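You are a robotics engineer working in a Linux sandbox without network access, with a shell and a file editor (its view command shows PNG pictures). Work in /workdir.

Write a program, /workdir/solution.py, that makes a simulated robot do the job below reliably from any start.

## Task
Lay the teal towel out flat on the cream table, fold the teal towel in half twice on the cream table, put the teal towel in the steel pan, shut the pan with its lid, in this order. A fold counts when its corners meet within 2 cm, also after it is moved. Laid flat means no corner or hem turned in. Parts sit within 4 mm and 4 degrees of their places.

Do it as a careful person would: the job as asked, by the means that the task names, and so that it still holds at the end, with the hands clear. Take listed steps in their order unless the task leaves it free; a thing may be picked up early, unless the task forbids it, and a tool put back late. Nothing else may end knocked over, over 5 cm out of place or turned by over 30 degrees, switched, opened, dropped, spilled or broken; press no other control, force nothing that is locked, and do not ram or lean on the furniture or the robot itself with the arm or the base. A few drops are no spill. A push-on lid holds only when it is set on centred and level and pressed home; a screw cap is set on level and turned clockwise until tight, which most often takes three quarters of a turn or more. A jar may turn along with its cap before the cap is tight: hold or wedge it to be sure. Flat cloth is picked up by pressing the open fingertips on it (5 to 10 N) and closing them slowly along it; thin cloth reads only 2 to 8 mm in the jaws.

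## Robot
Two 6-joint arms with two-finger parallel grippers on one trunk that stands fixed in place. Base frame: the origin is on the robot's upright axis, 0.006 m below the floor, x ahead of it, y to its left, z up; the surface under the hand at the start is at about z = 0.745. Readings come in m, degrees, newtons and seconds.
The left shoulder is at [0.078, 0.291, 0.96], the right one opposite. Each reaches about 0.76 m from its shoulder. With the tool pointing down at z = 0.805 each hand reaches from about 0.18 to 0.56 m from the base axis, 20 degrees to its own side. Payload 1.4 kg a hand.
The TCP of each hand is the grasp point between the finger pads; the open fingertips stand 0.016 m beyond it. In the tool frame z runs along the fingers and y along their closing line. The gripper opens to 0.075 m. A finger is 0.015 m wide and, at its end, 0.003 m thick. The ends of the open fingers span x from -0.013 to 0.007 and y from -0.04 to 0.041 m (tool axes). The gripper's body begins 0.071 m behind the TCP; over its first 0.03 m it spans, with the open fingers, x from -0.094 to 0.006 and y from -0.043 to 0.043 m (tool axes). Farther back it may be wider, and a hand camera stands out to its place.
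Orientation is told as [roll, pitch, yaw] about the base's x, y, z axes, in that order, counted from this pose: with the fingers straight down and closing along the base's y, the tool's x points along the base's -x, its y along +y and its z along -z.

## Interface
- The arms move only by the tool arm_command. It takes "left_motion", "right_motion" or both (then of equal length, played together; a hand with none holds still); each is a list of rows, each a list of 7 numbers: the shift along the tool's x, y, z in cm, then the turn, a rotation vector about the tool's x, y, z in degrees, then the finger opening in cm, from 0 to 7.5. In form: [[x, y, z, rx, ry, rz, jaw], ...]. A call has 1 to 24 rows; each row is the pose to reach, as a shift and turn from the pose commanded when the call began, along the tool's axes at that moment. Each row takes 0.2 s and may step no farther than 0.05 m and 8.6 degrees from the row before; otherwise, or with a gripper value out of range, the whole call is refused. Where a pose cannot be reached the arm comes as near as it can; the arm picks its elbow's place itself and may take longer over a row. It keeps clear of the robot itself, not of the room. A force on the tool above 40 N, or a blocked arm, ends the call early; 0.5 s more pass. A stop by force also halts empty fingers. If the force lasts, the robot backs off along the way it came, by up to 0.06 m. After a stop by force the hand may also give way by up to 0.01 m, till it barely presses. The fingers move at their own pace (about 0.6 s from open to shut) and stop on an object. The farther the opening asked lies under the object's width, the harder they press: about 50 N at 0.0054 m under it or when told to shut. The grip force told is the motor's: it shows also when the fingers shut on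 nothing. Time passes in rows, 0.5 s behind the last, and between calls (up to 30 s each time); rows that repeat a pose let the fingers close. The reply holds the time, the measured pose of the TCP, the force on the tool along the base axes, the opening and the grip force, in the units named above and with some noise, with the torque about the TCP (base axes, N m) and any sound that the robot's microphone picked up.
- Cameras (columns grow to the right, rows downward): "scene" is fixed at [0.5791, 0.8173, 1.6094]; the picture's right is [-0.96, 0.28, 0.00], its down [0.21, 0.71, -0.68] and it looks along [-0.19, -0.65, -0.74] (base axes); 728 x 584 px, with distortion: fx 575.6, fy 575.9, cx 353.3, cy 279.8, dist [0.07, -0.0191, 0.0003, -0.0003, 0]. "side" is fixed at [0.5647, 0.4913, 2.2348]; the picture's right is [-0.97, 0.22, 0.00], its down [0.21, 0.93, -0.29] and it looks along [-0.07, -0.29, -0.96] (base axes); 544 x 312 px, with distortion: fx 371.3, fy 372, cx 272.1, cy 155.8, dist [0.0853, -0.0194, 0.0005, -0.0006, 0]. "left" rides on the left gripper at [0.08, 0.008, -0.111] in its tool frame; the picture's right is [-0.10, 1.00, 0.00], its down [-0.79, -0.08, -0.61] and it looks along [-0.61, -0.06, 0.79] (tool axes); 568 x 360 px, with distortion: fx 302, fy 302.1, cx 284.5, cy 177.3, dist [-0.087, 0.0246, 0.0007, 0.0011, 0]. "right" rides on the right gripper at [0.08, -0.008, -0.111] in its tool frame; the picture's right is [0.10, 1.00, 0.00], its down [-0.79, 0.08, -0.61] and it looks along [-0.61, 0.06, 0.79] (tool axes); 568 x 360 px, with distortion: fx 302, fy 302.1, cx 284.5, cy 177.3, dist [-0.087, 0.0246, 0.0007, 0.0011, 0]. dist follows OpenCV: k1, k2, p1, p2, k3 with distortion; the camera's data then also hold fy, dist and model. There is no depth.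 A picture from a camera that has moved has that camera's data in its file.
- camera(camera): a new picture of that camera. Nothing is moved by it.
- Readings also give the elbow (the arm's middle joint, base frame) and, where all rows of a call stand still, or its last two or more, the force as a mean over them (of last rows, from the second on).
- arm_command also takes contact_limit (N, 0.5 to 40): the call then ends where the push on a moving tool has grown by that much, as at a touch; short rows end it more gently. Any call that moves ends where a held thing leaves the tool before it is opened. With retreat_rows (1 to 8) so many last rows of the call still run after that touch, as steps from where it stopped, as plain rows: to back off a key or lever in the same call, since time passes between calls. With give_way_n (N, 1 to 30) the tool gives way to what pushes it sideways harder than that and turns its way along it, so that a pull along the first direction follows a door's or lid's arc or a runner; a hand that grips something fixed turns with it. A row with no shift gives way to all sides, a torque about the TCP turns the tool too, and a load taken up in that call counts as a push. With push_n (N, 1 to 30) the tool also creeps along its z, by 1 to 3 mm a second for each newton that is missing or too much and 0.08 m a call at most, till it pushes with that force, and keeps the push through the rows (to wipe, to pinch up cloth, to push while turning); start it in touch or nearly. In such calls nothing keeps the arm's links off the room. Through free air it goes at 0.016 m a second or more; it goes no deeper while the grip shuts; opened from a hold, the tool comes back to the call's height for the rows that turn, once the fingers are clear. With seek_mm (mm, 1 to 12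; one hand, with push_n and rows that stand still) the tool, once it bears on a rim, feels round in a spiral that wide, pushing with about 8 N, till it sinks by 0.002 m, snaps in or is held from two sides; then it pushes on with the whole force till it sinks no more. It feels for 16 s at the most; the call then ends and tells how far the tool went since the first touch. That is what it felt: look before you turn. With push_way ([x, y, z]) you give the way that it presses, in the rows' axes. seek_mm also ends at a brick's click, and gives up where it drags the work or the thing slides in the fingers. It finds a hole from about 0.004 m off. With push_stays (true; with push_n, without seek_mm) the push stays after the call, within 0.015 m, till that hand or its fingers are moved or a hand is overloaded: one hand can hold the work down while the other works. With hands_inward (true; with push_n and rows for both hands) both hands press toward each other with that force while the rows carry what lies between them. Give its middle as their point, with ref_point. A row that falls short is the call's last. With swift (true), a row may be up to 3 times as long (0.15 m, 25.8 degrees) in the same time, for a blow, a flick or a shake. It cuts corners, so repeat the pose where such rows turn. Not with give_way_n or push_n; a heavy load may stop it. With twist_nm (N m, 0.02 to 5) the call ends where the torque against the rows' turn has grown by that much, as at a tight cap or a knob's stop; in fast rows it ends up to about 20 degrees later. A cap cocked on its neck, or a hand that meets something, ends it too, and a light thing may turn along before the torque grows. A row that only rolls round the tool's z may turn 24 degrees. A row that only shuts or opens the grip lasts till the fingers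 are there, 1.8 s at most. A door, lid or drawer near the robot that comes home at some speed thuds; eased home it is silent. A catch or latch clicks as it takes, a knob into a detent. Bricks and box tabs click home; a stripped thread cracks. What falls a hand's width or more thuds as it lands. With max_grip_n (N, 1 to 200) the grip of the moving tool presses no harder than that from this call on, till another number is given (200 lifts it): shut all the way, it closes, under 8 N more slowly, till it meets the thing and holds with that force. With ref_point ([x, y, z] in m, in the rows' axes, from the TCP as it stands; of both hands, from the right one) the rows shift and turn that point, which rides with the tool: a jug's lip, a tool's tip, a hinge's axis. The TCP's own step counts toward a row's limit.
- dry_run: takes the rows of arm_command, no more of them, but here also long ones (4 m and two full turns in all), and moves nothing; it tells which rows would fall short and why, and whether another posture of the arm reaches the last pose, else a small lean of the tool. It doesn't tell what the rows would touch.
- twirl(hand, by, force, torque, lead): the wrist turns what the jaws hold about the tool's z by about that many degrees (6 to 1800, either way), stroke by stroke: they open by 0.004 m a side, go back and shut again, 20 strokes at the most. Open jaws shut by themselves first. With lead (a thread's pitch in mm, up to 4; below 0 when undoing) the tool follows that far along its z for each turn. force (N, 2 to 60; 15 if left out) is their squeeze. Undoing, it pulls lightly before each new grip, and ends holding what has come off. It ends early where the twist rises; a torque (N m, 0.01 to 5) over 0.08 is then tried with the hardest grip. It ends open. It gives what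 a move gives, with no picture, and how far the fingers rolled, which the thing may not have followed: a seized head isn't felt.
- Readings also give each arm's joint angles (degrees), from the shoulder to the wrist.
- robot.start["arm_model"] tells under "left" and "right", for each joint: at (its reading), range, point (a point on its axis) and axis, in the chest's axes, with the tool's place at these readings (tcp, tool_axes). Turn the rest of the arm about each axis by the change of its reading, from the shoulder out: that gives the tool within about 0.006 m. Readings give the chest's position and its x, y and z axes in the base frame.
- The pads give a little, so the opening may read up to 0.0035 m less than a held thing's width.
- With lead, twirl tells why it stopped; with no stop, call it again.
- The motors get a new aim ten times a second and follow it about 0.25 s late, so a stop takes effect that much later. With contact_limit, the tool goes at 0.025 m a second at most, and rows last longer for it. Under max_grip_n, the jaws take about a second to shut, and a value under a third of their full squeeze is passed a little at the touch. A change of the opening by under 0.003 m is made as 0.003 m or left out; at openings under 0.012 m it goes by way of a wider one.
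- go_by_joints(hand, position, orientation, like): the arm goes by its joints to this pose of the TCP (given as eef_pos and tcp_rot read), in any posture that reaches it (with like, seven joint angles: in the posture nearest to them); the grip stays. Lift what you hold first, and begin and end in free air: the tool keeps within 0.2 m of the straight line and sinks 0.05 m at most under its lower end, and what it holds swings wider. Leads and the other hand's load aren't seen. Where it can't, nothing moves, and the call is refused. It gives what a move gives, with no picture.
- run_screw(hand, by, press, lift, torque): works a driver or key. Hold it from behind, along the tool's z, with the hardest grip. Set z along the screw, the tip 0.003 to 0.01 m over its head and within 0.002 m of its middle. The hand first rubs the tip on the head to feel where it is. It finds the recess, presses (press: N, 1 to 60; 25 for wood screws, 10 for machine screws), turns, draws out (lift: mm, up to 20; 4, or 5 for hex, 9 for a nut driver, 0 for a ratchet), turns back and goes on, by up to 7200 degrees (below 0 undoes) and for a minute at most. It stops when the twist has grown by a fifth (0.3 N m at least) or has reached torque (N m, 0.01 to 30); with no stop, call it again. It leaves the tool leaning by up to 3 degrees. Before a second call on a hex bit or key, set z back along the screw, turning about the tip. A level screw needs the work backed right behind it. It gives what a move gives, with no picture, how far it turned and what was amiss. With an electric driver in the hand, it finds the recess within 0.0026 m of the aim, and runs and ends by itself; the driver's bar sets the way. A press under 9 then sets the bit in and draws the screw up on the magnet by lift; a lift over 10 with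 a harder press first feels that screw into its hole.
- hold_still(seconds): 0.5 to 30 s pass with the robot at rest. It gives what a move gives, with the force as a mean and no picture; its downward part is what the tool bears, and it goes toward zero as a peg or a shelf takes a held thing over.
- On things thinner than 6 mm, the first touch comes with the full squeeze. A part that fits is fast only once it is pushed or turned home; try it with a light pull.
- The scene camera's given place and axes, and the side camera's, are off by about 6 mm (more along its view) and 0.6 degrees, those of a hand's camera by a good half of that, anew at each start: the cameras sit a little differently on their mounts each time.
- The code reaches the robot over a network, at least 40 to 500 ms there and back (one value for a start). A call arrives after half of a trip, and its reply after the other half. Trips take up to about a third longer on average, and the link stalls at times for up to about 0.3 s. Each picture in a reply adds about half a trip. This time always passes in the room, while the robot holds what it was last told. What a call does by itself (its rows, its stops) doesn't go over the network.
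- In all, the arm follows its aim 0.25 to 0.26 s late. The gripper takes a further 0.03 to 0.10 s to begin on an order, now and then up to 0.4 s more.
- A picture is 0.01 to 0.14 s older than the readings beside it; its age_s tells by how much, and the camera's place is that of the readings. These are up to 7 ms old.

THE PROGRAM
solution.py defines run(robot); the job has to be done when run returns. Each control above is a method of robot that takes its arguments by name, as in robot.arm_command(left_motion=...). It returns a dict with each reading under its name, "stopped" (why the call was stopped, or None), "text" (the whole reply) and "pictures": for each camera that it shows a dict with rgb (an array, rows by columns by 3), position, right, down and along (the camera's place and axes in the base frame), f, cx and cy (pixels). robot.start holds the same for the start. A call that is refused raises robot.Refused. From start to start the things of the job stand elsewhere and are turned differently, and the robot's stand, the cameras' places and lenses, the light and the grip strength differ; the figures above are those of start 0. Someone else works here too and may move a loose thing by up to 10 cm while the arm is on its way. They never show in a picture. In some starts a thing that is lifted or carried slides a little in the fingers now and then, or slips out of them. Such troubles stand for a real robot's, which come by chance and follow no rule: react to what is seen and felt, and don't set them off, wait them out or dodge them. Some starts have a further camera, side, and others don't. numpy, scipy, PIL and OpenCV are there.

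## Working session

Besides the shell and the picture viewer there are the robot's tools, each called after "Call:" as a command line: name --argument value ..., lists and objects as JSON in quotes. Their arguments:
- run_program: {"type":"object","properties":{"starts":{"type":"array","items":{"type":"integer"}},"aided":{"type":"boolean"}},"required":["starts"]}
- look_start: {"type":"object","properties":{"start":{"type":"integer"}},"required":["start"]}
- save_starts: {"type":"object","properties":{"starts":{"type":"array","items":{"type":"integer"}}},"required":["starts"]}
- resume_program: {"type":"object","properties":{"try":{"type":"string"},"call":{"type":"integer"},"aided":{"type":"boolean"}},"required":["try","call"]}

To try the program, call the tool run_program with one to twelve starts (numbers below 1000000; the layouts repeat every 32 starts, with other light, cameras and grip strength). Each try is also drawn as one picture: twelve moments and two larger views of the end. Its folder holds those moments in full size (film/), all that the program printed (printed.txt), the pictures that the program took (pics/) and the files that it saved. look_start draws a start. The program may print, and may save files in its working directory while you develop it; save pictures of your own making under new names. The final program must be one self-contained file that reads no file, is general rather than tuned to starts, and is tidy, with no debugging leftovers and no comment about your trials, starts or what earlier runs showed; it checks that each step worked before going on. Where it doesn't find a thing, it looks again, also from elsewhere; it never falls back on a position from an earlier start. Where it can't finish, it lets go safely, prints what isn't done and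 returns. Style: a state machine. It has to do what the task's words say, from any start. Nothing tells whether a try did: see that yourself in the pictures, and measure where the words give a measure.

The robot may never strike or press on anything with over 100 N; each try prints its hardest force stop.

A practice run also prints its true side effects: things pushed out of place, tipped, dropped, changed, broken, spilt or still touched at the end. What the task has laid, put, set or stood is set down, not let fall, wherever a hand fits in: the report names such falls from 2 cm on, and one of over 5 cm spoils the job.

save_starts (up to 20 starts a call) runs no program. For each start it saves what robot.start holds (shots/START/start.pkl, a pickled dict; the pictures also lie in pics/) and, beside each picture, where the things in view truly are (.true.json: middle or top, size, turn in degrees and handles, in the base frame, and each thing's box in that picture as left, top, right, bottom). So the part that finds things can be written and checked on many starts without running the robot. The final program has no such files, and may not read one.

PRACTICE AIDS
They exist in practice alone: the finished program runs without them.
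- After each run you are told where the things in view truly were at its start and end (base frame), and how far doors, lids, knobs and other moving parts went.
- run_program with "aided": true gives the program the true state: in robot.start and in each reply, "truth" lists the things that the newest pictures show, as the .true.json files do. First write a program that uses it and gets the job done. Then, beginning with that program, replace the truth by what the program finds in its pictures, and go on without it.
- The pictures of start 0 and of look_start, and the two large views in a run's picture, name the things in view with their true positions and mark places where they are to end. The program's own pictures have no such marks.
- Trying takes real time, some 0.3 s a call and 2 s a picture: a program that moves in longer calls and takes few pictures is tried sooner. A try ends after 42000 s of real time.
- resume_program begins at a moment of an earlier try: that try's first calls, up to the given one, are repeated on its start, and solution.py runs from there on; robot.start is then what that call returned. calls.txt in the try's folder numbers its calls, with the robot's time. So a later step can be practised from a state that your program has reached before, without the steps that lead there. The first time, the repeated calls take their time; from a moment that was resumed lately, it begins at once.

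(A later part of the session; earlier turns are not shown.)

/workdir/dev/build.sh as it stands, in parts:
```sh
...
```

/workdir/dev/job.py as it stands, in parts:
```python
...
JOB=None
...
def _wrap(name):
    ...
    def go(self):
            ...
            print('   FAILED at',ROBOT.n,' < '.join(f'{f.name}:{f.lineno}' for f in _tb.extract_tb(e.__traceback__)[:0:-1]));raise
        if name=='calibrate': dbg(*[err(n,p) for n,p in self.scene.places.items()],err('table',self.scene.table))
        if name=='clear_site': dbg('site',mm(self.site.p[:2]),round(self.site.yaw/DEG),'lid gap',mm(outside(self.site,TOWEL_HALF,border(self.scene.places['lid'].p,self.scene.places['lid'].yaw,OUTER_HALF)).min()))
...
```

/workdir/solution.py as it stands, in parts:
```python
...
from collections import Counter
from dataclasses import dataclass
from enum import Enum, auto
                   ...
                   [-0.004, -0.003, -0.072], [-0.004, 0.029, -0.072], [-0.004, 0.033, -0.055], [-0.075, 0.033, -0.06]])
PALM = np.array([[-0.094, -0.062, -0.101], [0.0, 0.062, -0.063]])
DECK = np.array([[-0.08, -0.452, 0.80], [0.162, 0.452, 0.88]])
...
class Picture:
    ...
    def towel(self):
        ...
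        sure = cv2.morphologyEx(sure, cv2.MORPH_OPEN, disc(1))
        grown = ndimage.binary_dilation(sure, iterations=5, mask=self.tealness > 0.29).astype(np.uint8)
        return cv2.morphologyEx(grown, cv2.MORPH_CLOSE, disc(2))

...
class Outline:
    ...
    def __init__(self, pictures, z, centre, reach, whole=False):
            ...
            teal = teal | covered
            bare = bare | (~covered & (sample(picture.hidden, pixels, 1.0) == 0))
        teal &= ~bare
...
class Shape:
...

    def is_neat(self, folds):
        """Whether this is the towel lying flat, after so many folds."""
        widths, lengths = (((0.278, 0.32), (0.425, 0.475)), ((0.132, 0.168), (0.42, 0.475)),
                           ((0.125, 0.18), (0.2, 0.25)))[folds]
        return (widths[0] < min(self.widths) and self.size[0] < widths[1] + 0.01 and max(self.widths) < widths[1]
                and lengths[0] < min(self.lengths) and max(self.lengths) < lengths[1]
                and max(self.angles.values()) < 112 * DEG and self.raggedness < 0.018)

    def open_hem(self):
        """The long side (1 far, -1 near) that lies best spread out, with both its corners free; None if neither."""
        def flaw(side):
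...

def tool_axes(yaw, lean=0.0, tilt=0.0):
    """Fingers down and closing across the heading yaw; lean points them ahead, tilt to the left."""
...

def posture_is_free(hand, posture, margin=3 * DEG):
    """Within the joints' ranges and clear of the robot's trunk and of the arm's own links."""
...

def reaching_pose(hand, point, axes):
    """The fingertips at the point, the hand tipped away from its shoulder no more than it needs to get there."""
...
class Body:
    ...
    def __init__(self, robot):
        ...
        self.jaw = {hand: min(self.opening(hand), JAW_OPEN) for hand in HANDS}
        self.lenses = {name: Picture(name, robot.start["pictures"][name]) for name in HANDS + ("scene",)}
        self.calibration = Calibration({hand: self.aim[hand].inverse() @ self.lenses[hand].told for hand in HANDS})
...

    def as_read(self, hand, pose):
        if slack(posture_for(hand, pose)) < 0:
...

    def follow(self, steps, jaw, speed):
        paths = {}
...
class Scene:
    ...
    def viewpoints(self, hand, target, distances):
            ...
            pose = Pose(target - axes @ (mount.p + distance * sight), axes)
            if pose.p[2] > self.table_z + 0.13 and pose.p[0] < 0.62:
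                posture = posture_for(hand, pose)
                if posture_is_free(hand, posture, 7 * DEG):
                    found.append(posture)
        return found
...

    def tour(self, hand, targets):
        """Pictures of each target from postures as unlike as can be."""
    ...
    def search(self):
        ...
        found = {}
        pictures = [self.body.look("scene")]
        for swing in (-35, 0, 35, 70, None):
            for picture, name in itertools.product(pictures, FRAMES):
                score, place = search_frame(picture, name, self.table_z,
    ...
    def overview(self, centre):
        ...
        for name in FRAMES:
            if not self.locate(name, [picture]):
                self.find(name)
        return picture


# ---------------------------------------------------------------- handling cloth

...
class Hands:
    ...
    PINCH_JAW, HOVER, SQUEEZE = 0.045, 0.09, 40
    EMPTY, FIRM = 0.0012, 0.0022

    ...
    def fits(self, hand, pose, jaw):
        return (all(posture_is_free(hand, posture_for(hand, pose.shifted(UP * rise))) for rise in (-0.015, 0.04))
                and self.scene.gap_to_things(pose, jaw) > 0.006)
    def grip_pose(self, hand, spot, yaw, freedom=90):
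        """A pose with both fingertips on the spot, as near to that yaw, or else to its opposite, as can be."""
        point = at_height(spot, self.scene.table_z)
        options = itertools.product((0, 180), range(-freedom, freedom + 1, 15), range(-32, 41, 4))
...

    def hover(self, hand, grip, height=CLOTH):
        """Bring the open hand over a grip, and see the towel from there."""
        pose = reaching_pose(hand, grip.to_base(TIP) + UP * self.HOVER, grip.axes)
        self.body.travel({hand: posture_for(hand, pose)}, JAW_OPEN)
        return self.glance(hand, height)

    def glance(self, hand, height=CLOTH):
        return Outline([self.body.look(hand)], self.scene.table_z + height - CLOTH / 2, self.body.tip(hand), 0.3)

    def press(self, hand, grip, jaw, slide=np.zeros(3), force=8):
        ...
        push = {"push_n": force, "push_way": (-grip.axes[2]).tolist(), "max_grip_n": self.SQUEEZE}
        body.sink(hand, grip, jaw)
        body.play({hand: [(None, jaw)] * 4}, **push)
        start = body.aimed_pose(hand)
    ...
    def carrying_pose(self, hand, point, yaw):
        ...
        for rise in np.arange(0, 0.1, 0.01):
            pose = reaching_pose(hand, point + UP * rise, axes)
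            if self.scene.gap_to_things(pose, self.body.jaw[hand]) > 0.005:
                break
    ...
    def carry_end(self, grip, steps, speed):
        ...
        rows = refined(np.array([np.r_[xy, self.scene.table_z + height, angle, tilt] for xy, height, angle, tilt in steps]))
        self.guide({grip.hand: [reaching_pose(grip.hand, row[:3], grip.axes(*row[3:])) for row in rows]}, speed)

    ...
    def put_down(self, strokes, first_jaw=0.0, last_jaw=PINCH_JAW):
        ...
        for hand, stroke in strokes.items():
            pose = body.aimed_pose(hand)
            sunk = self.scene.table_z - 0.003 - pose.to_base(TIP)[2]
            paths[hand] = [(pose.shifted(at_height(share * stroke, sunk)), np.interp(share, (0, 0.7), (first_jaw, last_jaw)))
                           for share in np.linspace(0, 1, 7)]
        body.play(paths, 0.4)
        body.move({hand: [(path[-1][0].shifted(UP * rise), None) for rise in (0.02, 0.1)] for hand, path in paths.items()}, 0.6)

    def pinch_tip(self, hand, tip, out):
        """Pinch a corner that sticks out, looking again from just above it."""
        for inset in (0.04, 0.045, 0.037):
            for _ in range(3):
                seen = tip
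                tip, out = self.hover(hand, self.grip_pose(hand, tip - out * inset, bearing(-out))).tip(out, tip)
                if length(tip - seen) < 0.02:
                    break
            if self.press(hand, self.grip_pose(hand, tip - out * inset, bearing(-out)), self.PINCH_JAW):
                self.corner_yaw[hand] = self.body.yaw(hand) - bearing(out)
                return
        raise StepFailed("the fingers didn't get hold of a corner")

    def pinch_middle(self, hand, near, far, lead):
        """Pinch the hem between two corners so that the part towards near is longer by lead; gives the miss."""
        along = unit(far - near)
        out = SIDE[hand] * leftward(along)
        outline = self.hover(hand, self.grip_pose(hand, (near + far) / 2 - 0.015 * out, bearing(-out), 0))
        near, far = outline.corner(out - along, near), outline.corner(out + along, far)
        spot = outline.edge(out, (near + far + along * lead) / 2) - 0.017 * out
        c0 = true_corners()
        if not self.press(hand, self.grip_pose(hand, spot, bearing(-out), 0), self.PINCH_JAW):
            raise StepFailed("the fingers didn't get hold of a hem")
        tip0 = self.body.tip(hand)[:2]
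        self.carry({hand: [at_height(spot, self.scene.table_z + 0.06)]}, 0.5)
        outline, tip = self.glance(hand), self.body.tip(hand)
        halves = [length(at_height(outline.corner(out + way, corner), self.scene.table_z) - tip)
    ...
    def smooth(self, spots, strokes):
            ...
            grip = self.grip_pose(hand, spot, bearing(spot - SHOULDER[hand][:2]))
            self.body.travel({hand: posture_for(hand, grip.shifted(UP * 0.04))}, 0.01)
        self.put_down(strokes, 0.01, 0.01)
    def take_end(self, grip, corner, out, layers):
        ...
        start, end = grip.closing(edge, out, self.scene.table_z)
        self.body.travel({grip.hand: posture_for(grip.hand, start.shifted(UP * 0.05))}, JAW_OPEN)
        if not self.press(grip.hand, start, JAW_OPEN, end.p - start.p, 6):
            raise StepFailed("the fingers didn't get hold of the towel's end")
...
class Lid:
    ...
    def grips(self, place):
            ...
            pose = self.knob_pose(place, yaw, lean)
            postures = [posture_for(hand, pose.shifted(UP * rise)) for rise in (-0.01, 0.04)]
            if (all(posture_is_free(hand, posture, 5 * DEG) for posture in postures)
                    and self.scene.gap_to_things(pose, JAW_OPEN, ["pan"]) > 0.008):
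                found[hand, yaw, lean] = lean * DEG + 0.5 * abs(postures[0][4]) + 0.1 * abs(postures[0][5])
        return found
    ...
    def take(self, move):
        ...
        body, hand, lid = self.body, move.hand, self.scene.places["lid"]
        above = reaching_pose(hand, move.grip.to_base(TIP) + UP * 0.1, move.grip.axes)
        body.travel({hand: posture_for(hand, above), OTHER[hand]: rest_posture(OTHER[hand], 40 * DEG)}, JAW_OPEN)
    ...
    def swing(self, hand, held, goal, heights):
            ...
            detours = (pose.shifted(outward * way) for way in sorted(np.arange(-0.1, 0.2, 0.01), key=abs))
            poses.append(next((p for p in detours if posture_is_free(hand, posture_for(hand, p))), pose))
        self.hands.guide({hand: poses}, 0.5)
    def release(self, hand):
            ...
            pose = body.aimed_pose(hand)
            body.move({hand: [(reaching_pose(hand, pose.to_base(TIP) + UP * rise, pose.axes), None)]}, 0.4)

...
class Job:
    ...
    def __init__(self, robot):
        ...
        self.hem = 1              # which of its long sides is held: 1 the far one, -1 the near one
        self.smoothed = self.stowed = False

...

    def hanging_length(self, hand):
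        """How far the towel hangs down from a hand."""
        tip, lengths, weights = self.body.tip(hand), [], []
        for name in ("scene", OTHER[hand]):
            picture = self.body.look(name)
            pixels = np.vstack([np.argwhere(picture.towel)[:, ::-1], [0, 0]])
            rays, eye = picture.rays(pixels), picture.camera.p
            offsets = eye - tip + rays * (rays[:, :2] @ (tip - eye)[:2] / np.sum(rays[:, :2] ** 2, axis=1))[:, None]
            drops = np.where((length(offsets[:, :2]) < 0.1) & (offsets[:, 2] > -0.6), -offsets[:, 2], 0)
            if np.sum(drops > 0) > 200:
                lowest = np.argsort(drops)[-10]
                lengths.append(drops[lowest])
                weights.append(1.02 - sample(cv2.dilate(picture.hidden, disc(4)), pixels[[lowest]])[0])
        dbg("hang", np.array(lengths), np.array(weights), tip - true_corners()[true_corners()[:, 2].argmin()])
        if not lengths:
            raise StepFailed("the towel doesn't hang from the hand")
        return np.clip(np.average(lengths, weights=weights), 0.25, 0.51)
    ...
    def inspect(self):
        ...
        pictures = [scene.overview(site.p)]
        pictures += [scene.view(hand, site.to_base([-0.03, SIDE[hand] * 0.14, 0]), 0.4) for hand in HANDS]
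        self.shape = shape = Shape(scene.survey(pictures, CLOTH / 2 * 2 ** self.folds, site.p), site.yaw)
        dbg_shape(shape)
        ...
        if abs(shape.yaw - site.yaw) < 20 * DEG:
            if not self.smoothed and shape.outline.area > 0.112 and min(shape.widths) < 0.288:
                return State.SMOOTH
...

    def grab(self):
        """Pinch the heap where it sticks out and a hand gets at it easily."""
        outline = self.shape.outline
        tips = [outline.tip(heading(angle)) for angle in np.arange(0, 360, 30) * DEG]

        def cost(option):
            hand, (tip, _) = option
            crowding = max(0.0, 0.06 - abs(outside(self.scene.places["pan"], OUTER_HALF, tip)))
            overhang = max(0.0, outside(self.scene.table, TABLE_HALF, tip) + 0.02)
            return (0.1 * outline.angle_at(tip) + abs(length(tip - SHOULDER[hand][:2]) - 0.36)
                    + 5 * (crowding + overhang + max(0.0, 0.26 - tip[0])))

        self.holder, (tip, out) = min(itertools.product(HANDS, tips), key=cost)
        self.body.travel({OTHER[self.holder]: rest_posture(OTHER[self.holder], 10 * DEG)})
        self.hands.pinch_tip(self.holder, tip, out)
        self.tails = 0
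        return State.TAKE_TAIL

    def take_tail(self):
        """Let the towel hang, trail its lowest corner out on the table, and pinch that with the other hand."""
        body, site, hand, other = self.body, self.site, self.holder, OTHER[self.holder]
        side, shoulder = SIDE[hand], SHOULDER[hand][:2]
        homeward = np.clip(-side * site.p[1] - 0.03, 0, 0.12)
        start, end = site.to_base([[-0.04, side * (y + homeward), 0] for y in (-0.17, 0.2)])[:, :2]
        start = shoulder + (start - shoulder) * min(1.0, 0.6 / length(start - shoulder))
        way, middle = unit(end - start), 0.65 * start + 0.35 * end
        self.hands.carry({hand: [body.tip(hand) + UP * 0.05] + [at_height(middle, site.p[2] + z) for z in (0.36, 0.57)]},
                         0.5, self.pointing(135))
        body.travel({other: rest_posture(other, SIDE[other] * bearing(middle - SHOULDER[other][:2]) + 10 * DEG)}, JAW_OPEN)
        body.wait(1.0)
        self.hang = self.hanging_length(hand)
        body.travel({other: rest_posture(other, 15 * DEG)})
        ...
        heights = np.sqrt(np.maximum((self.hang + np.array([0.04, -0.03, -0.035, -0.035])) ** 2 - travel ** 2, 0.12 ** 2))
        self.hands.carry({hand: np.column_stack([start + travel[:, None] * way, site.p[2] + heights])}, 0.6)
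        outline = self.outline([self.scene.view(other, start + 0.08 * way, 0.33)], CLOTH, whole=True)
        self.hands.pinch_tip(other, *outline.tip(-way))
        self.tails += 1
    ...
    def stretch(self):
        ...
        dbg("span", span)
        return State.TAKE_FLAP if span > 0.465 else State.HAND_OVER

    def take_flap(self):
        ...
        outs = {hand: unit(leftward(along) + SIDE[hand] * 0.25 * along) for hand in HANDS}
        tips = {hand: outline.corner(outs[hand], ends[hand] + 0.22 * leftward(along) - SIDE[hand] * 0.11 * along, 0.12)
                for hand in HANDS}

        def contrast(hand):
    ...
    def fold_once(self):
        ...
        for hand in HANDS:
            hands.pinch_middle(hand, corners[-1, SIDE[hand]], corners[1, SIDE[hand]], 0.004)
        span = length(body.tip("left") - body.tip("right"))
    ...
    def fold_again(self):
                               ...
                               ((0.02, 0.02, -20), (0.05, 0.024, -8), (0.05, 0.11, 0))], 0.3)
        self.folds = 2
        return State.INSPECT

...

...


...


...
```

```bash
cd /workdir; cp -r src dev/src_v1; python - <<'E'
exec(open('dev/ed.py').read())
# ---- reach with calibration
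put(50,'def posture_is_free','');put(50,'def reaching_pose','')
s=open(F(50)).read().replace('\n\n\n\n','\n\n\n');open(F(50),'w').write(s)
put(50,'def as_read','''
    def reaches(self, hand, pose, margin=3 * DEG):
        """Within the joints' ranges and clear of the robot's trunk and of the arm's own links."""
        posture = self.calibration.read_posture(hand, pose)
        if slack(posture) < margin:
            return False
        balls = arm_balls(hand, posture + self.calibration.joint_errors[hand])
        own, upper = balls[:len(HAND_BALLS)], balls[len(HAND_BALLS):len(HAND_BALLS) + 6]
        return min(box_gap(own[:, :3], own[:, 3], DECK), box_gap(balls[:, :3], balls[:, 3], MAST),
                   ball_gap(own, upper)) > 0.012

    def reaching_pose(self, hand, point, axes):
        """The fingertips at the point, the hand tipped away from its shoulder no more than it needs to get there."""
        hinge = unit(np.cross(point - SHOULDER[hand], UP))
        for angle in sorted(np.arange(-39, 106, 3) * DEG, key=abs):
            pose = tip_pose(point, turn(angle * hinge) @ axes)
            if self.reaches(hand, pose):
                return pose
        raise StepFailed("a place is out of reach")

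    def as_read(self, hand, pose):
        """What to ask of the robot for a true pose."""
        posture = self.calibration.read_posture(hand, pose)
        if slack(np.r_[posture[:5], 0.0]) < 0:
            posture = self.calibration.read_posture(hand, self.reaching_pose(hand, pose.to_base(TIP), pose.axes))
        return forward(hand, np.clip(posture, POSTURE_LOW, POSTURE_HIGH))[0]
''')
sub(50,'''    def follow(self''','''    def go_to(self, hand, pose, jaw=None):
        self.travel({hand: posture_for(hand, self.reaching_pose(hand, pose.to_base(TIP), pose.axes))}, jaw)

    def draw_in(self, hand):
        """Bring an empty hand to rest, if need be by the robot's own way."""
        posture = rest_posture(hand, 15 * DEG)
        try:
            self.travel({hand: posture}, JAW_OPEN)
        except StepFailed:
            pose = forward(hand, posture)[0]
            with suppress(self.robot.Refused):
                self.readings = self.robot.go_by_joints(
                    hand=hand, position=pose.p.tolist(), like=self.rest_joints[hand],
                    orientation=Rotation.from_matrix(pose.axes @ TOOL_DOWN).as_euler("xyz", degrees=True).tolist())
                self.aim[hand] = self.read_pose(hand)

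    def follow(self''')
sub(50,'''        self.lenses =''','''        self.rest_joints = {hand: list(robot.start[hand + "_joint angles"]) for hand in HANDS}
        self.lenses =''')
sub('00','from dataclasses','from contextlib import suppress\nfrom dataclasses')
sub(60,'''            if pose.p[2] > self.table_z + 0.13 and pose.p[0] < 0.62:
                posture = posture_for(hand, pose)
                if posture_is_free(hand, posture, 7 * DEG):
                    found.append(posture)''','''            if pose.p[2] > self.table_z + 0.13 and pose.p[0] < 0.62 and self.body.reaches(hand, pose, 7 * DEG):
                found.append(posture_for(hand, pose))''')
sub(70,'posture_is_free(hand, posture_for(hand, pose.shifted(UP * rise)))','self.body.reaches(hand, pose.shifted(UP * rise))')
sub(70,'pose = reaching_pose(hand, point + UP * rise, axes)\n            if self.scene.gap_to_things(pose, self.body.jaw[hand]) > 0.005','pose = self.body.reaching_pose(hand, point + UP * rise, axes)\n            if self.scene.gap_to_things(pose, 0.05) > 0.008')
sub(70,'[reaching_pose(grip.hand','[self.body.reaching_pose(grip.hand')
sub(70,'''        pose = reaching_pose(hand, grip.to_base(TIP) + UP * self.HOVER, grip.axes)
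        self.body.travel({hand: posture_for(hand, pose)}, JAW_OPEN)
        return self.glance(hand, height)

    def glance(self, hand, height=CLOTH):
        return Outline([self.body.look(hand)], self.scene.table_z + height - CLOTH / 2, self.body.tip(hand), 0.3)
''','''        spot = grip.to_base(TIP)
        self.body.go_to(hand, grip.shifted(-self.HOVER * grip.axes[:, 2]), JAW_OPEN)
        return Outline([self.body.look(hand)], spot[2] + height - CLOTH / 2, spot, 0.3)
''')
sub(70,'''        body.sink(hand, grip, jaw)
''','''        body.go_to(hand, grip.shifted(UP * 0.04), jaw)
        body.sink(hand, grip, jaw, (0.025, 0.016, 0.008, 0.0))
''')
sub(70,'''        self.body.travel({grip.hand: posture_for(grip.hand, start.shifted(UP * 0.05))}, JAW_OPEN)\n''','')
sub(70,'self.body.travel({hand: posture_for(hand, grip.shifted(UP * 0.04))}, 0.01)','self.body.go_to(hand, grip.shifted(UP * 0.04), 0.01)')
sub(70,'point = at_height(spot, self.scene.table_z)','point = at_height(spot, self.scene.floor(spot))')
sub(60,'''    def tour(self''','''    def floor(self, spot):
        """The height of what a towel lies on there."""
        return self.table_z + SOLIDS["lid"][0, 1, 2] * (outside(self.places["lid"], OUTER_HALF, spot) < 0)

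    def tour(self''')
sub(75,'''            postures = [posture_for(hand, pose.shifted(UP * rise)) for rise in (-0.01, 0.04)]
            if (all(posture_is_free(hand, posture, 5 * DEG) for posture in postures)
                    and self.scene.gap_to_things(pose, JAW_OPEN, ["pan"]) > 0.008):
                found[hand, yaw, lean] = lean * DEG + 0.5 * abs(postures[0][4]) + 0.1 * abs(postures[0][5])''','''            if (all(self.body.reaches(hand, pose.shifted(UP * rise), 5 * DEG) for rise in (-0.01, 0.04))
                    and self.scene.gap_to_things(pose, JAW_OPEN, ["pan"]) > 0.008):
                sway, roll = np.abs(posture_for(hand, pose)[4:])
                found[hand, yaw, lean] = lean * DEG + 0.5 * sway + 0.1 * roll''')
sub(75,'above = reaching_pose','above = body.reaching_pose');sub(75,'posture_is_free(hand, posture_for(hand, p))','body.reaches(hand, p)');sub(75,'[(reaching_pose','[(body.reaching_pose')
# ---- masks
sub(10,'PALM = np.array([[-0.094, -0.062, -0.101], [0.0, 0.062, -0.063]])','PALM = np.array([[-0.094, -0.065, -0.101], [0.002, 0.065, -0.059]])')
sub(20,'''        grown = ndimage.binary_dilation(sure, iterations=5, mask=self.tealness > 0.29).astype(np.uint8)
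        return cv2.morphologyEx(grown, cv2.MORPH_CLOSE, disc(2))''','''        grown = ndimage.binary_dilation(sure, iterations=40, mask=self.tealness > 0.4)
        grown = ndimage.binary_dilation(grown, iterations=4, mask=self.tealness > 0.29)
        return cv2.morphologyEx(grown.astype(np.uint8), cv2.MORPH_CLOSE, disc(2))''')
sub(35,'sample(picture.hidden, pixels, 1.0) == 0','sample(cv2.dilate(picture.hidden, disc(4)), pixels, 1.0) == 0')
sub(60,'''            if not self.locate(name, [picture]):
                self.find(name)
        return picture''','''            if not self.locate(name, [picture]):
                centre = self.places[name].p
                self.locate(name, [self.view(self.nearer_hand(centre), centre, 0.45)])
        for wall in SOLIDS["pan"]:
            picture.hide_hull(self.places["pan"].to_base(box_corners(wall)))
        return picture''')
put(35,'def is_neat','''
    def is_neat(self, folds):
        """Whether this is the towel lying flat, after so many folds. Only the far corners are then its own."""
        widths, lengths, area = (((0.278, 0.32), (0.425, 0.475), 0.124), ((0.115, 0.165), (0.42, 0.475), 0.06),
                                 ((0.115, 0.175), (0.19, 0.25), 0.029))[folds]
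        own = [angle for (side, _), angle in self.angles.items() if side == 1 or not folds]
        return (widths[0] < min(self.widths) and self.size[0] < widths[1] and self.outline.area > area
                and lengths[0] < min(self.lengths) and self.size[1] < lengths[1]
                and max(own) < 122 * DEG and self.raggedness < (0.025 if folds else 0.018))
''')
# ---- cloth
put(70,'def pinch_tip','''
    def pinch_tip(self, hand, tip, out):
        """Pinch a corner that sticks out, looking again from just above it; gives the corner as last seen."""
        for inset, twist in ((0.04, 0), (0.047, 0), (0.04, 45), (0.045, 90)):
            for _ in range(3):
                seen = tip
                tip, out = self.hover(hand, self.grip_pose(hand, tip - out * inset, bearing(-out))).tip(out, tip)
                if length(tip - seen) < 0.02:
                    break
            if self.press(hand, self.grip_pose(hand, tip - out * inset, bearing(-out) + twist * DEG), self.PINCH_JAW):
                self.corner_yaw[hand] = self.body.yaw(hand) - bearing(out)
                return tip, out
        raise StepFailed("the fingers didn't get hold of a corner")

    def pinch_lone_tip(self, hand, tip, out):
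        """As pinch_tip; if other layers come with the corner, draw it out from under them and pinch it anew."""
        tip, out = self.pinch_tip(hand, tip, out)
        if self.body.opening(hand) > self.THICK:
            self.put_down({hand: 0.03 * out}, 0.03)
            tip, out = self.hover(hand, self.grip_pose(hand, tip - 0.02 * out, bearing(-out))).tip(out, tip)
            self.smooth({hand: tip - 0.014 * out}, {hand: 0.05 * out})
            self.pinch_tip(hand, tip + 0.03 * out, out)
''')
sub(70,'EMPTY, FIRM = 0.0012, 0.0022','EMPTY, FIRM, THICK = 0.0012, 0.0022, 0.0068')
put(70,'def pinch_middle','''
    def pinch_middle(self, hand, near, far, lead):
        """Pinch the hem between two corners so that the part towards near is longer by lead."""
        along = unit(far - near)
        out = SIDE[hand] * leftward(along)
        for inset in (0.017, 0.022):
            outline = self.hover(hand, self.grip_pose(hand, (near + far) / 2 - inset * out, bearing(-out), 0))
            near, far = outline.corner(out - along, near), outline.corner(out + along, far)
            spot = outline.edge(out, (near + far + along * lead) / 2) - inset * out
            if self.press(hand, self.grip_pose(hand, spot, bearing(-out), 0), self.PINCH_JAW):
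                return
        raise StepFailed("the fingers didn't get hold of a hem")
''')
sub(70,'''            pose = body.aimed_pose(hand)
            sunk = self.scene.table_z - 0.003 - pose.to_base(TIP)[2]
            paths[hand] = [(pose.shifted(at_height(share * stroke, sunk)), np.interp(share, (0, 0.7), (first_jaw, last_jaw)))
                           for share in np.linspace(0, 1, 7)]
''','''            pose = body.aimed_pose(hand)
            sunk = self.scene.floor(body.tip(hand)) - 0.003 - pose.to_base(TIP)[2]
            paths[hand] = [(pose, None)]
            for share in np.linspace(0, 1, 7):
                step, jaw = pose.shifted(at_height(share * stroke, sunk)), np.interp(share, (0, 0.7), (first_jaw, last_jaw))
                paths[hand].append((step if self.scene.gap_to_things(step, jaw) > 0.003 else paths[hand][-1][0], jaw))
''')
# ---- job
put(80,'def hanging_length','''
    def hanging_length(self, hand):
        """How far the towel hangs down from a hand: to the lowest place where no camera sees past it."""
        body, tip, other = self.body, self.body.tip(hand), OTHER[hand]
        body.travel({other: np.r_[bearing(tip - SHOULDER[other]), WATCHING]}, JAW_OPEN)
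        body.wait(1.0)
        pictures, grid = [body.look(name) for name in ("scene", other)], plan_grid(tip, 0, 0.12, 0.008)
        for drop in np.arange(0.52, 0.15, -0.005):
            pixels = [picture.project(at_height(grid, tip[2] - drop)) for picture in pictures]
            teal = np.array([sample(picture.towel, where) > 0 for picture, where in zip(pictures, pixels)])
            hidden = np.array([sample(picture.hidden, where, 1.0) > 0 for picture, where in zip(pictures, pixels)])
            if np.sum(teal.any(axis=0) & (teal | hidden).all(axis=0)) >= 4:
                dbg("hang", mm(drop), mm(tip - true_corners()[true_corners()[:, 2].argmin()]))
                return drop + 0.01
        raise StepFailed("the towel doesn't hang from the hand")
''')
sub(50,'''def tool_axes''','''# The joints after the swing, for an arm that is drawn in and looks ahead.
WATCHING = np.array([-35, 115, 62, 0, 0]) * DEG


def tool_axes''')
sub(80,'''        body.travel({other: rest_posture(other, SIDE[other] * bearing(middle - SHOULDER[other][:2]) + 10 * DEG)}, JAW_OPEN)
        body.wait(1.0)
''','')
sub(80,'''        self.hands.carry({hand: np.column_stack([start + travel[:, None] * way, site.p[2] + heights])}, 0.6)
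''','''        path = np.column_stack([start + travel[:, None] * way, site.p[2] + heights])
        self.hands.carry({hand: np.vstack([path, at_height(end, site.p[2] + min(heights[-1], 0.19))])}, 0.6)
''')
sub(80,'self.hands.pinch_tip(other, *outline.tip(-way))','self.hands.pinch_lone_tip(other, *outline.tip(-way))')
sub(80,'''        return State.TAKE_FLAP if span > 0.465 else State.HAND_OVER''','''        if span > 0.465:
            return State.TAKE_FLAP
        return State.HAND_OVER if self.tails < 5 else State.RECOVER''')
sub(80,'''        tips = {hand: outline.corner(outs[hand], ends[hand] + 0.22 * leftward(along) - SIDE[hand] * 0.11 * along, 0.12)
                for hand in HANDS}
''','''        tips = {hand: sum(ends.values()) / 2 + 0.185 * leftward(along) + SIDE[hand] * 0.097 * along for hand in HANDS}
        for hand in HANDS:
            with suppress(StepFailed):
                corner = outline.corner(outs[hand], tips[hand], 0.08)
                if np.all(length(outline.cut_off - corner) > 0.012):
                    tips[hand] = corner
''')
sub(80,'''        self.body.look("scene")
        steps = ((-0.18, 0.29), (-0.08, 0.21), (0.05, 0.1), (0.15, 0.02))
''','''        if not 0.33 < span < 0.43:
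            raise StepFailed("the hands don't hold a long side")
        steps = ((-0.19, 0.29), (-0.08, 0.24), (0, 0.185), (0.085, 0.1), (0.15, 0.02))
''')
sub(80,'min(shape.widths) < 0.288','min(shape.widths) < 0.285')
sub(80,'''        pictures += [scene.view(hand, site.to_base([-0.03, SIDE[hand] * 0.14, 0]), 0.4) for hand in HANDS]
''','''        if self.folds < 2:
            pictures += [scene.view(hand, site.to_base([-0.03, SIDE[hand] * 0.14, 0]), 0.4) for hand in HANDS]
        else:
            pictures += [scene.view("right", self.corner, 0.3)]
''')
sub(80,'''        self.smoothed = self.stowed = False''','''        self.corner = None        # where the corners of the lower layers lay at the second fold
        self.missed = []          # where the towel was last tried to be picked up
        self.smoothed = self.stowed = False''')
sub(80,'''        self.folds = 2
''','''        self.folds, self.corner = 2, target
''')
put(80,'def grab','''
    def grab(self):
        """Pinch the heap where it sticks out and a hand gets at it easily; failing that, anywhere."""
        outline, hands = self.shape.outline, self.hands
        tips = [outline.tip(heading(angle)) for angle in np.arange(0, 360, 30) * DEG]
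        inner = [(spot, None) for spot in outline.cells[::len(outline.cells) // 40 + 1] if outline.angle_at(spot, 0.025) > 6]

        def cost(option):
            hand, (spot, out) = option
            crowding = max(0.0, 0.06 - abs(outside(self.scene.places["pan"], OUTER_HALF, spot)))
            overhang = max(0.0, outside(self.scene.table, TABLE_HALF, spot) + 0.02)
            return (0.1 * outline.angle_at(spot) + (out is None) + abs(length(spot - SHOULDER[hand][:2]) - 0.36)
                    + 5 * (crowding + overhang + max(0.0, 0.26 - spot[0]))
                    + 0.6 * sum(length(spot - tried) < 0.05 for tried in self.missed))

        for hand, (spot, out) in sorted(itertools.product(HANDS, tips + inner), key=cost):
            if hands.gets_at(hand, spot if out is None else spot - 0.04 * out):
                self.missed.append(spot)
                self.body.travel({OTHER[hand]: rest_posture(OTHER[hand], 10 * DEG)})
                if out is None:
                    hands.pinch_spot(hand, spot)
                else:
                    hands.pinch_tip(hand, spot, out)
                self.holder, self.tails, self.missed = hand, 0, []
                return State.TAKE_TAIL
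        raise StepFailed("the towel is out of reach")
''')
sub(70,'''    def hover(self''','''    def gets_at(self, hand, spot):
        point, yaw = at_height(spot, self.scene.floor(spot)), bearing(spot - SHOULDER[hand][:2])
        return any(self.fits(hand, tip_pose(point, tool_axes(yaw, lean * DEG)), self.PINCH_JAW) for lean in range(-32, 41, 8))

    def hover(self''')
sub(70,'''    def pinch_tip(self''','''    def pinch_spot(self, hand, spot):
        grip = self.grip_pose(hand, spot, bearing(spot - SHOULDER[hand][:2]))
        self.hover(hand, grip)
        if not self.press(hand, grip, self.PINCH_JAW):
            raise StepFailed("the fingers didn't get hold of the towel")

    def pinch_tip(self''')
sub(80,'corners[1, SIDE[hand]], 0.004)','corners[1, SIDE[hand]], 0.0135 - 0.0015 * SIDE[hand])')
put(80,'def recover','''
    def recover(self):
        """Put down what is held, and draw the arms in."""
        body, hands = self.body, self.hands
        with suppress(StepFailed):
            self.put_back([hand for hand in HANDS if hands.holds(hand)])
        for hand in HANDS:
            with suppress(StepFailed):
                hands.let_go({hand: UP * max(0.01, self.scene.table_z + 0.16 - body.tip(hand)[2])})
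        for hand in HANDS:
            body.draw_in(hand)
        if self.scene.table is None:
            return State.CALIBRATE
        return State.CLEAR_SITE if self.folds == 0 else State.INSPECT

    def put_back(self, holding):
        """Lay the towel down on the site."""
        if holding:
            hands, top = self.hands, 0.3 if len(holding) == 2 else 0.45
            ways = self.both((-0.02, top, 0.24), (0.02, 0.03, 0.24))
            if len(holding) == 1:
                ways = self.both((0, top, -0.2), (0, 0.03, 0.26))
            hands.carry({hand: np.vstack([self.body.tip(hand) + UP * 0.05, ways[hand]]) for hand in holding}, 0.5)
''')
sub('dev/job.py',"        if name=='calibrate'","        if 'after' in globals(): nxt=after(self,name,nxt)\n        if name=='calibrate'")
E
cat > dev/exp_g.py <<'E'

import random as _rnd
def trace(tag,out,cam='scene'):
    ROBOT.camera(camera=cam);c=true_corners()-UP*JOB.scene.table_z
    if tag=='start':
        k=np.argsort(c[:,:2]@out);r=k[:2][np.argsort(c[k[:2],2])];l=k[2:][np.argsort(-c[k[2:],2])];JOB.lay=np.r_[r,l]
    c=c[JOB.lay];tip=JOB.body.tip('left')-UP*JOB.scene.table_z
    f=lambda d:mm([-d[:2]@leftward(out),-d[:2]@out,d[2]])
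    o=at_height(c[0],0)
    dbg('~'+tag,f"o{JOB.body.opening('left')*1000:.1f}",'L2',f(c[1]-o),'L3',f(c[2]-o),'L4-L3',f(c[3]-c[2]),'tip-L3',f(tip-c[2]),'L1',mm(c[0]))
def fold_again(self):
        body, hands, corners = self.body, self.hands, self.shape.corners
        out = unit(corners[1, 1] - corners[1, -1])
        inward, angle = leftward(out), bearing(out)
        V={k:_rnd.SystemRandom().choice(v) for k,v in VS.items()}
        EndGrip.TILT=V['tilt'];EndGrip.DEPTH=V['depth'];dbg('V',V)
        grip, drag = self.plan_second_fold(out)
        def right_corner(near):
            return self.outline([body.look("right")], 1.5 * CLOTH).corner(-out - inward, near, 0.1)
        self.scene.view("right", corners[1, -1] + 0.03 * out, 0.3)
        trace('start',out,'right')
        corner, edge = hands.take_end(grip, corners[1, 1], out, 2)
        trace('grip',out,'left')
        before = right_corner(corners[1, -1])
        start = body.tip("left")[:2]
        taut = (start + out * 0.04, 0.02, angle, grip.TILT)
        hands.carry_end(grip, [(start, 0.025, angle, grip.TILT), taut], 0.5)
        depth = (edge + right_corner(before) - before - body.tip("left")[:2]) @ out
        top = (corners[1, -1] + inward * grip.FROM_CORNER + out * (drag + 0.3), 0.21, angle, 0)
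        hands.carry_end(grip, [taut, (0.7 * taut[0] + 0.3 * top[0], 0.11, angle, 15), top], 0.5)
        target = corners[1, -1] + out * drag
        target = self.outline([self.scene.view("right", target, 0.3)], 1.5 * CLOTH).corner(-out - inward, target, 0.12)
        dbg("fold2", round(grip.lean/DEG), drag, "depth", mm(depth), "aside", mm((start - corner) @ inward),'target',mm(target))
        trace('top',out,'left')
        body.travel({"right": rest_posture("right", 10 * DEG)})
        goal = target + inward * ((start - corner) @ inward) + out * np.clip(depth, 0.01, 0.05)
        rt=V['rt']
        steps=[top] + [(goal + out * way, height, angle, tilt) for way, height, tilt in ((0.12, 0.14, .4*rt), (0.04, 0.07, .8*rt), (0.005, 0.035, rt), (-V['over'], 0.02, rt))]
        goal=goal-out*V['over']
        hands.carry_end(grip, steps, 0.4);trace('down',out,'left')
        body.move({"left": [(body.aimed_pose("left").shifted(at_height(-0.02 * out, 0)), 0.045), (None, 0.045)]}, 0.25)
        trace('open',out,'left')
        steps=[(goal - out * way, height, angle, tilt) for way, height, tilt in ((0.02, 0.02, rt), (0.05, 0.024, -8), (0.05, 0.11, 0))]
        hands.carry_end(grip, steps, 0.3);trace('end',out,'left')
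        EndGrip.TILT=28;EndGrip.DEPTH=.032
        self.folds, self.corner = 2, target
        return State.INSPECT
Job.fold_again=fold_again
def after(job,name,nxt):
    if name=='inspect' and nxt is State.STOW:
        job.hands.hover('right',tip_pose(at_height(job.shape.corners[1,-1]-.02*job.shape.across,job.scene.table_z),EndGrip('right',15*DEG).axes(bearing(-job.shape.along),0)))
        if ROBOT.t<REDO_T: job.folds=0;return State.GRAB
    return nxt
E
echo "MAX_T=1400;REDO_T=950;VS=dict(tilt=[28,38],depth=[.022,.032],rt=[-20,-32],over=[0,.008])" > dev/var.py; dev/build.sh dev/var.py dev/job.py dev/exp_g.py; python -m pyflakes solution.py 2>/dev/null | head; grep -n "posture_is_free\|[^.]reaching_pose" src/*.py; time python dev/t7.py | tail -12 | cut -c1-200
```

```text
built
src/50_body.py:85:    def reaching_pose(self, hand, point, axes):Traceback (most recent call last):
  File "/workdir/dev/t7.py", line 8, in <module>
    m=L.plan_parking(site,o);t2=time.time();im,P=canvas(T);cv2.polylines(im,[P(rectangle(site.p,site.yaw,TOWEL_HALF))],True,(0,90,0),2)
  File "/workdir/src/75_lid.py", line 67, in plan_parking
    as_it_is, here = costs(lid.p[None, :2], 0.0)[0][0], self.grips(lid)
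                                                        ~~~~~~~~~~^^^^^
  File "/workdir/src/75_lid.py", line 31, in grips
    if (all(self.body.reaches(hand, pose.shifted(UP * rise), 5 * DEG) for rise in (-0.01, 0.04))
        ~~~^^^^^^^^^^^^^^^^^^^^^^^^^^^^^^^^^^^^^^^^^^^^^^^^^^^^^^^^^^^^^^^^^^^^^^^^^^^^^^^^^^^^^
  File "/workdir/src/75_lid.py", line 31, in <genexpr>
    if (all(self.body.reaches(hand, pose.shifted(UP * rise), 5 * DEG) for rise in (-0.01, 0.04))
            ^^^^^^^^^^^^^^^^^
AttributeError: 'NoneType' object has no attribute 'reaches'

real	0m1.199s
user	0m1.143s
sys	0m0.226s
```

```bash
cd /workdir; grep -n "glance" src/*.py dev/job.py dev/exp_g.py; cat > dev/t18.py <<'E'
exec(open('/workdir/dev/t12.py').read().split("if __name__")[0])
mm=lambda v:np.round(np.asarray(v)*1000).astype(int).tolist()
for run in sum([runs(a) for a in sys.argv[1:]],[]):
    R=None;o=[]
    for n in logs(run,'shape'):
        job,R,P=inspection(run,n,R);T=R.truth['towel']['lies_open']
        if not job.folds and T<.85:continue
        for wall in SOLIDS["pan"]: P[0].hide_hull(job.scene.places["pan"].to_base(box_corners(wall)))
        s=Shape(Outline(P,job.scene.table_z+CLOTH/2*2**job.folds,job.site.p,.65,True),job.site.yaw);ok=s.is_neat(job.folds)
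        o.append(f'{T}'+('+' if ok else '-')+(f'(@{n} w{mm(min(s.widths))} l{mm(min(s.lengths))} a{max(s.angles.values())/DEG:.0f} r{mm(s.raggedness)})' if ok!=(T>.985 or job.folds>0) else ''))
    print(run[9:],*o)
E
python dev/t18.py 036 037; python - <<'E'
import ast,builtins,sys
src=open('/workdir/solution.py').read();t=ast.parse(src)
names={n.id for n in ast.walk(t) if isinstance(n,ast.Name) and isinstance(n.ctx,ast.Load)}
d={n.id for n in ast.walk(t) if isinstance(n,ast.Name) and isinstance(n.ctx,ast.Store)}|{n.arg for n in ast.walk(t) if isinstance(n,ast.arg)}|{(a.asname or a.name).split('.')[0] for n in ast.walk(t) if isinstance(n,(ast.Import,ast.ImportFrom)) for a in n.names}|{n.name for n in ast.walk(t) if isinstance(n,ast.ExceptHandler)}
meth={m.name for n in ast.walk(t) if isinstance(n,ast.ClassDef) for m in n.body if isinstance(m,ast.FunctionDef)}
d|={n.name for n in ast.walk(t) if isinstance(n,(ast.FunctionDef,ast.ClassDef))}-meth|{n.name for n in t.body if hasattr(n,'name')}
print('undefined',names-d-set(dir(builtins)))
E
```

```text
0
10
12 0.9- 0.97- 1.0+ 0.99+ 1.0+ 0.51+ 0.99+ 1.0+ 1.0+
13
17 1.0+ 1.0+ 0.51+
20 1.0+ 0.52+ 0.97- 1.0-(@295 w271 l425 a127 r16) 1.0+ 1.0+ 0.51+
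23
24 0.89- 0.99-(@174 w267 l432 a133 r24) 1.0+ 1.0+ 0.51+ 1.0+ 0.52+ 0.27+
27 0.99+ 1.0+ 0.94- 0.93- 0.94- 0.93- 0.93- 0.93- 0.94- 0.94- 1.0+ 1.0+ 0.94- 0.93-
31 1.0+ 1.0+ 0.51+ 1.0+ 0.51+
5 1.0+ 1.0+
7 0.9- 0.9- 0.9- 0.9- 0.92- 1.0+ 0.52+ 1.0+ 0.51+
31 0.43-(@38 w119 l356 a143 r14) 0.96- 1.0+ 0.52+ 1.0+ 0.51+ 0.43-(@390 w95 l360 a170 r27) 0.97- 1.0-(@657 w276 l443 a104 r7) 0.93- 0.93- 1.0+ 0.51+ 1.0+ 0.51+ 0.96- 0.98- 0.94-
undefined {'SNAP', 'tweak'}
```

```bash
cd /workdir; cat > dev/undef.py <<'E'
import ast,builtins,sys
src=open('/workdir/solution.py').read();t=ast.parse(src)
names={n.id for n in ast.walk(t) if isinstance(n,ast.Name) and isinstance(n.ctx,ast.Load)}
d={n.id for n in ast.walk(t) if isinstance(n,ast.Name) and isinstance(n.ctx,ast.Store)}|{n.arg for n in ast.walk(t) if isinstance(n,ast.arg)}|{(a.asname or a.name).split('.')[0] for n in ast.walk(t) if isinstance(n,(ast.Import,ast.ImportFrom)) for a in n.names}|{n.name for n in ast.walk(t) if isinstance(n,ast.ExceptHandler)}
meth={m.name for n in ast.walk(t) if isinstance(n,ast.ClassDef) for m in n.body if isinstance(m,ast.FunctionDef)}
inner={m.name for n in ast.walk(t) if isinstance(n,ast.FunctionDef) for m in ast.walk(n) if isinstance(m,ast.FunctionDef) and m is not n}
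d|=inner|{n.name for n in t.body if hasattr(n,'name')}
attrs={n.attr for n in ast.walk(t) if isinstance(n,ast.Attribute)}
stored={n.attr for n in ast.walk(t) if isinstance(n,ast.Attribute) and isinstance(n.ctx,ast.Store)}
own={n.attr for n in ast.walk(t) if isinstance(n,ast.Attribute) and getattr(n.value,'id',getattr(n.value,'attr',''))in('self','body','hands','scene','outline','shape')}
print('undefined',names-d-set(dir(builtins))-{'SNAP','tweak','after'},own-meth-stored-d,'unused',{m for m in meth-attrs if m.upper() not in attrs and m[0]!='_' and 'persist' not in m}|({n.name for n in t.body if hasattr(n,'name')}-names-{'run'}))
E
echo 'python3 /workdir/dev/undef.py' >> dev/build.sh; dev/build.sh dev/var.py dev/job.py dev/exp_g.py
```

```text
built
undefined set() set() unused {'on_level'}
```

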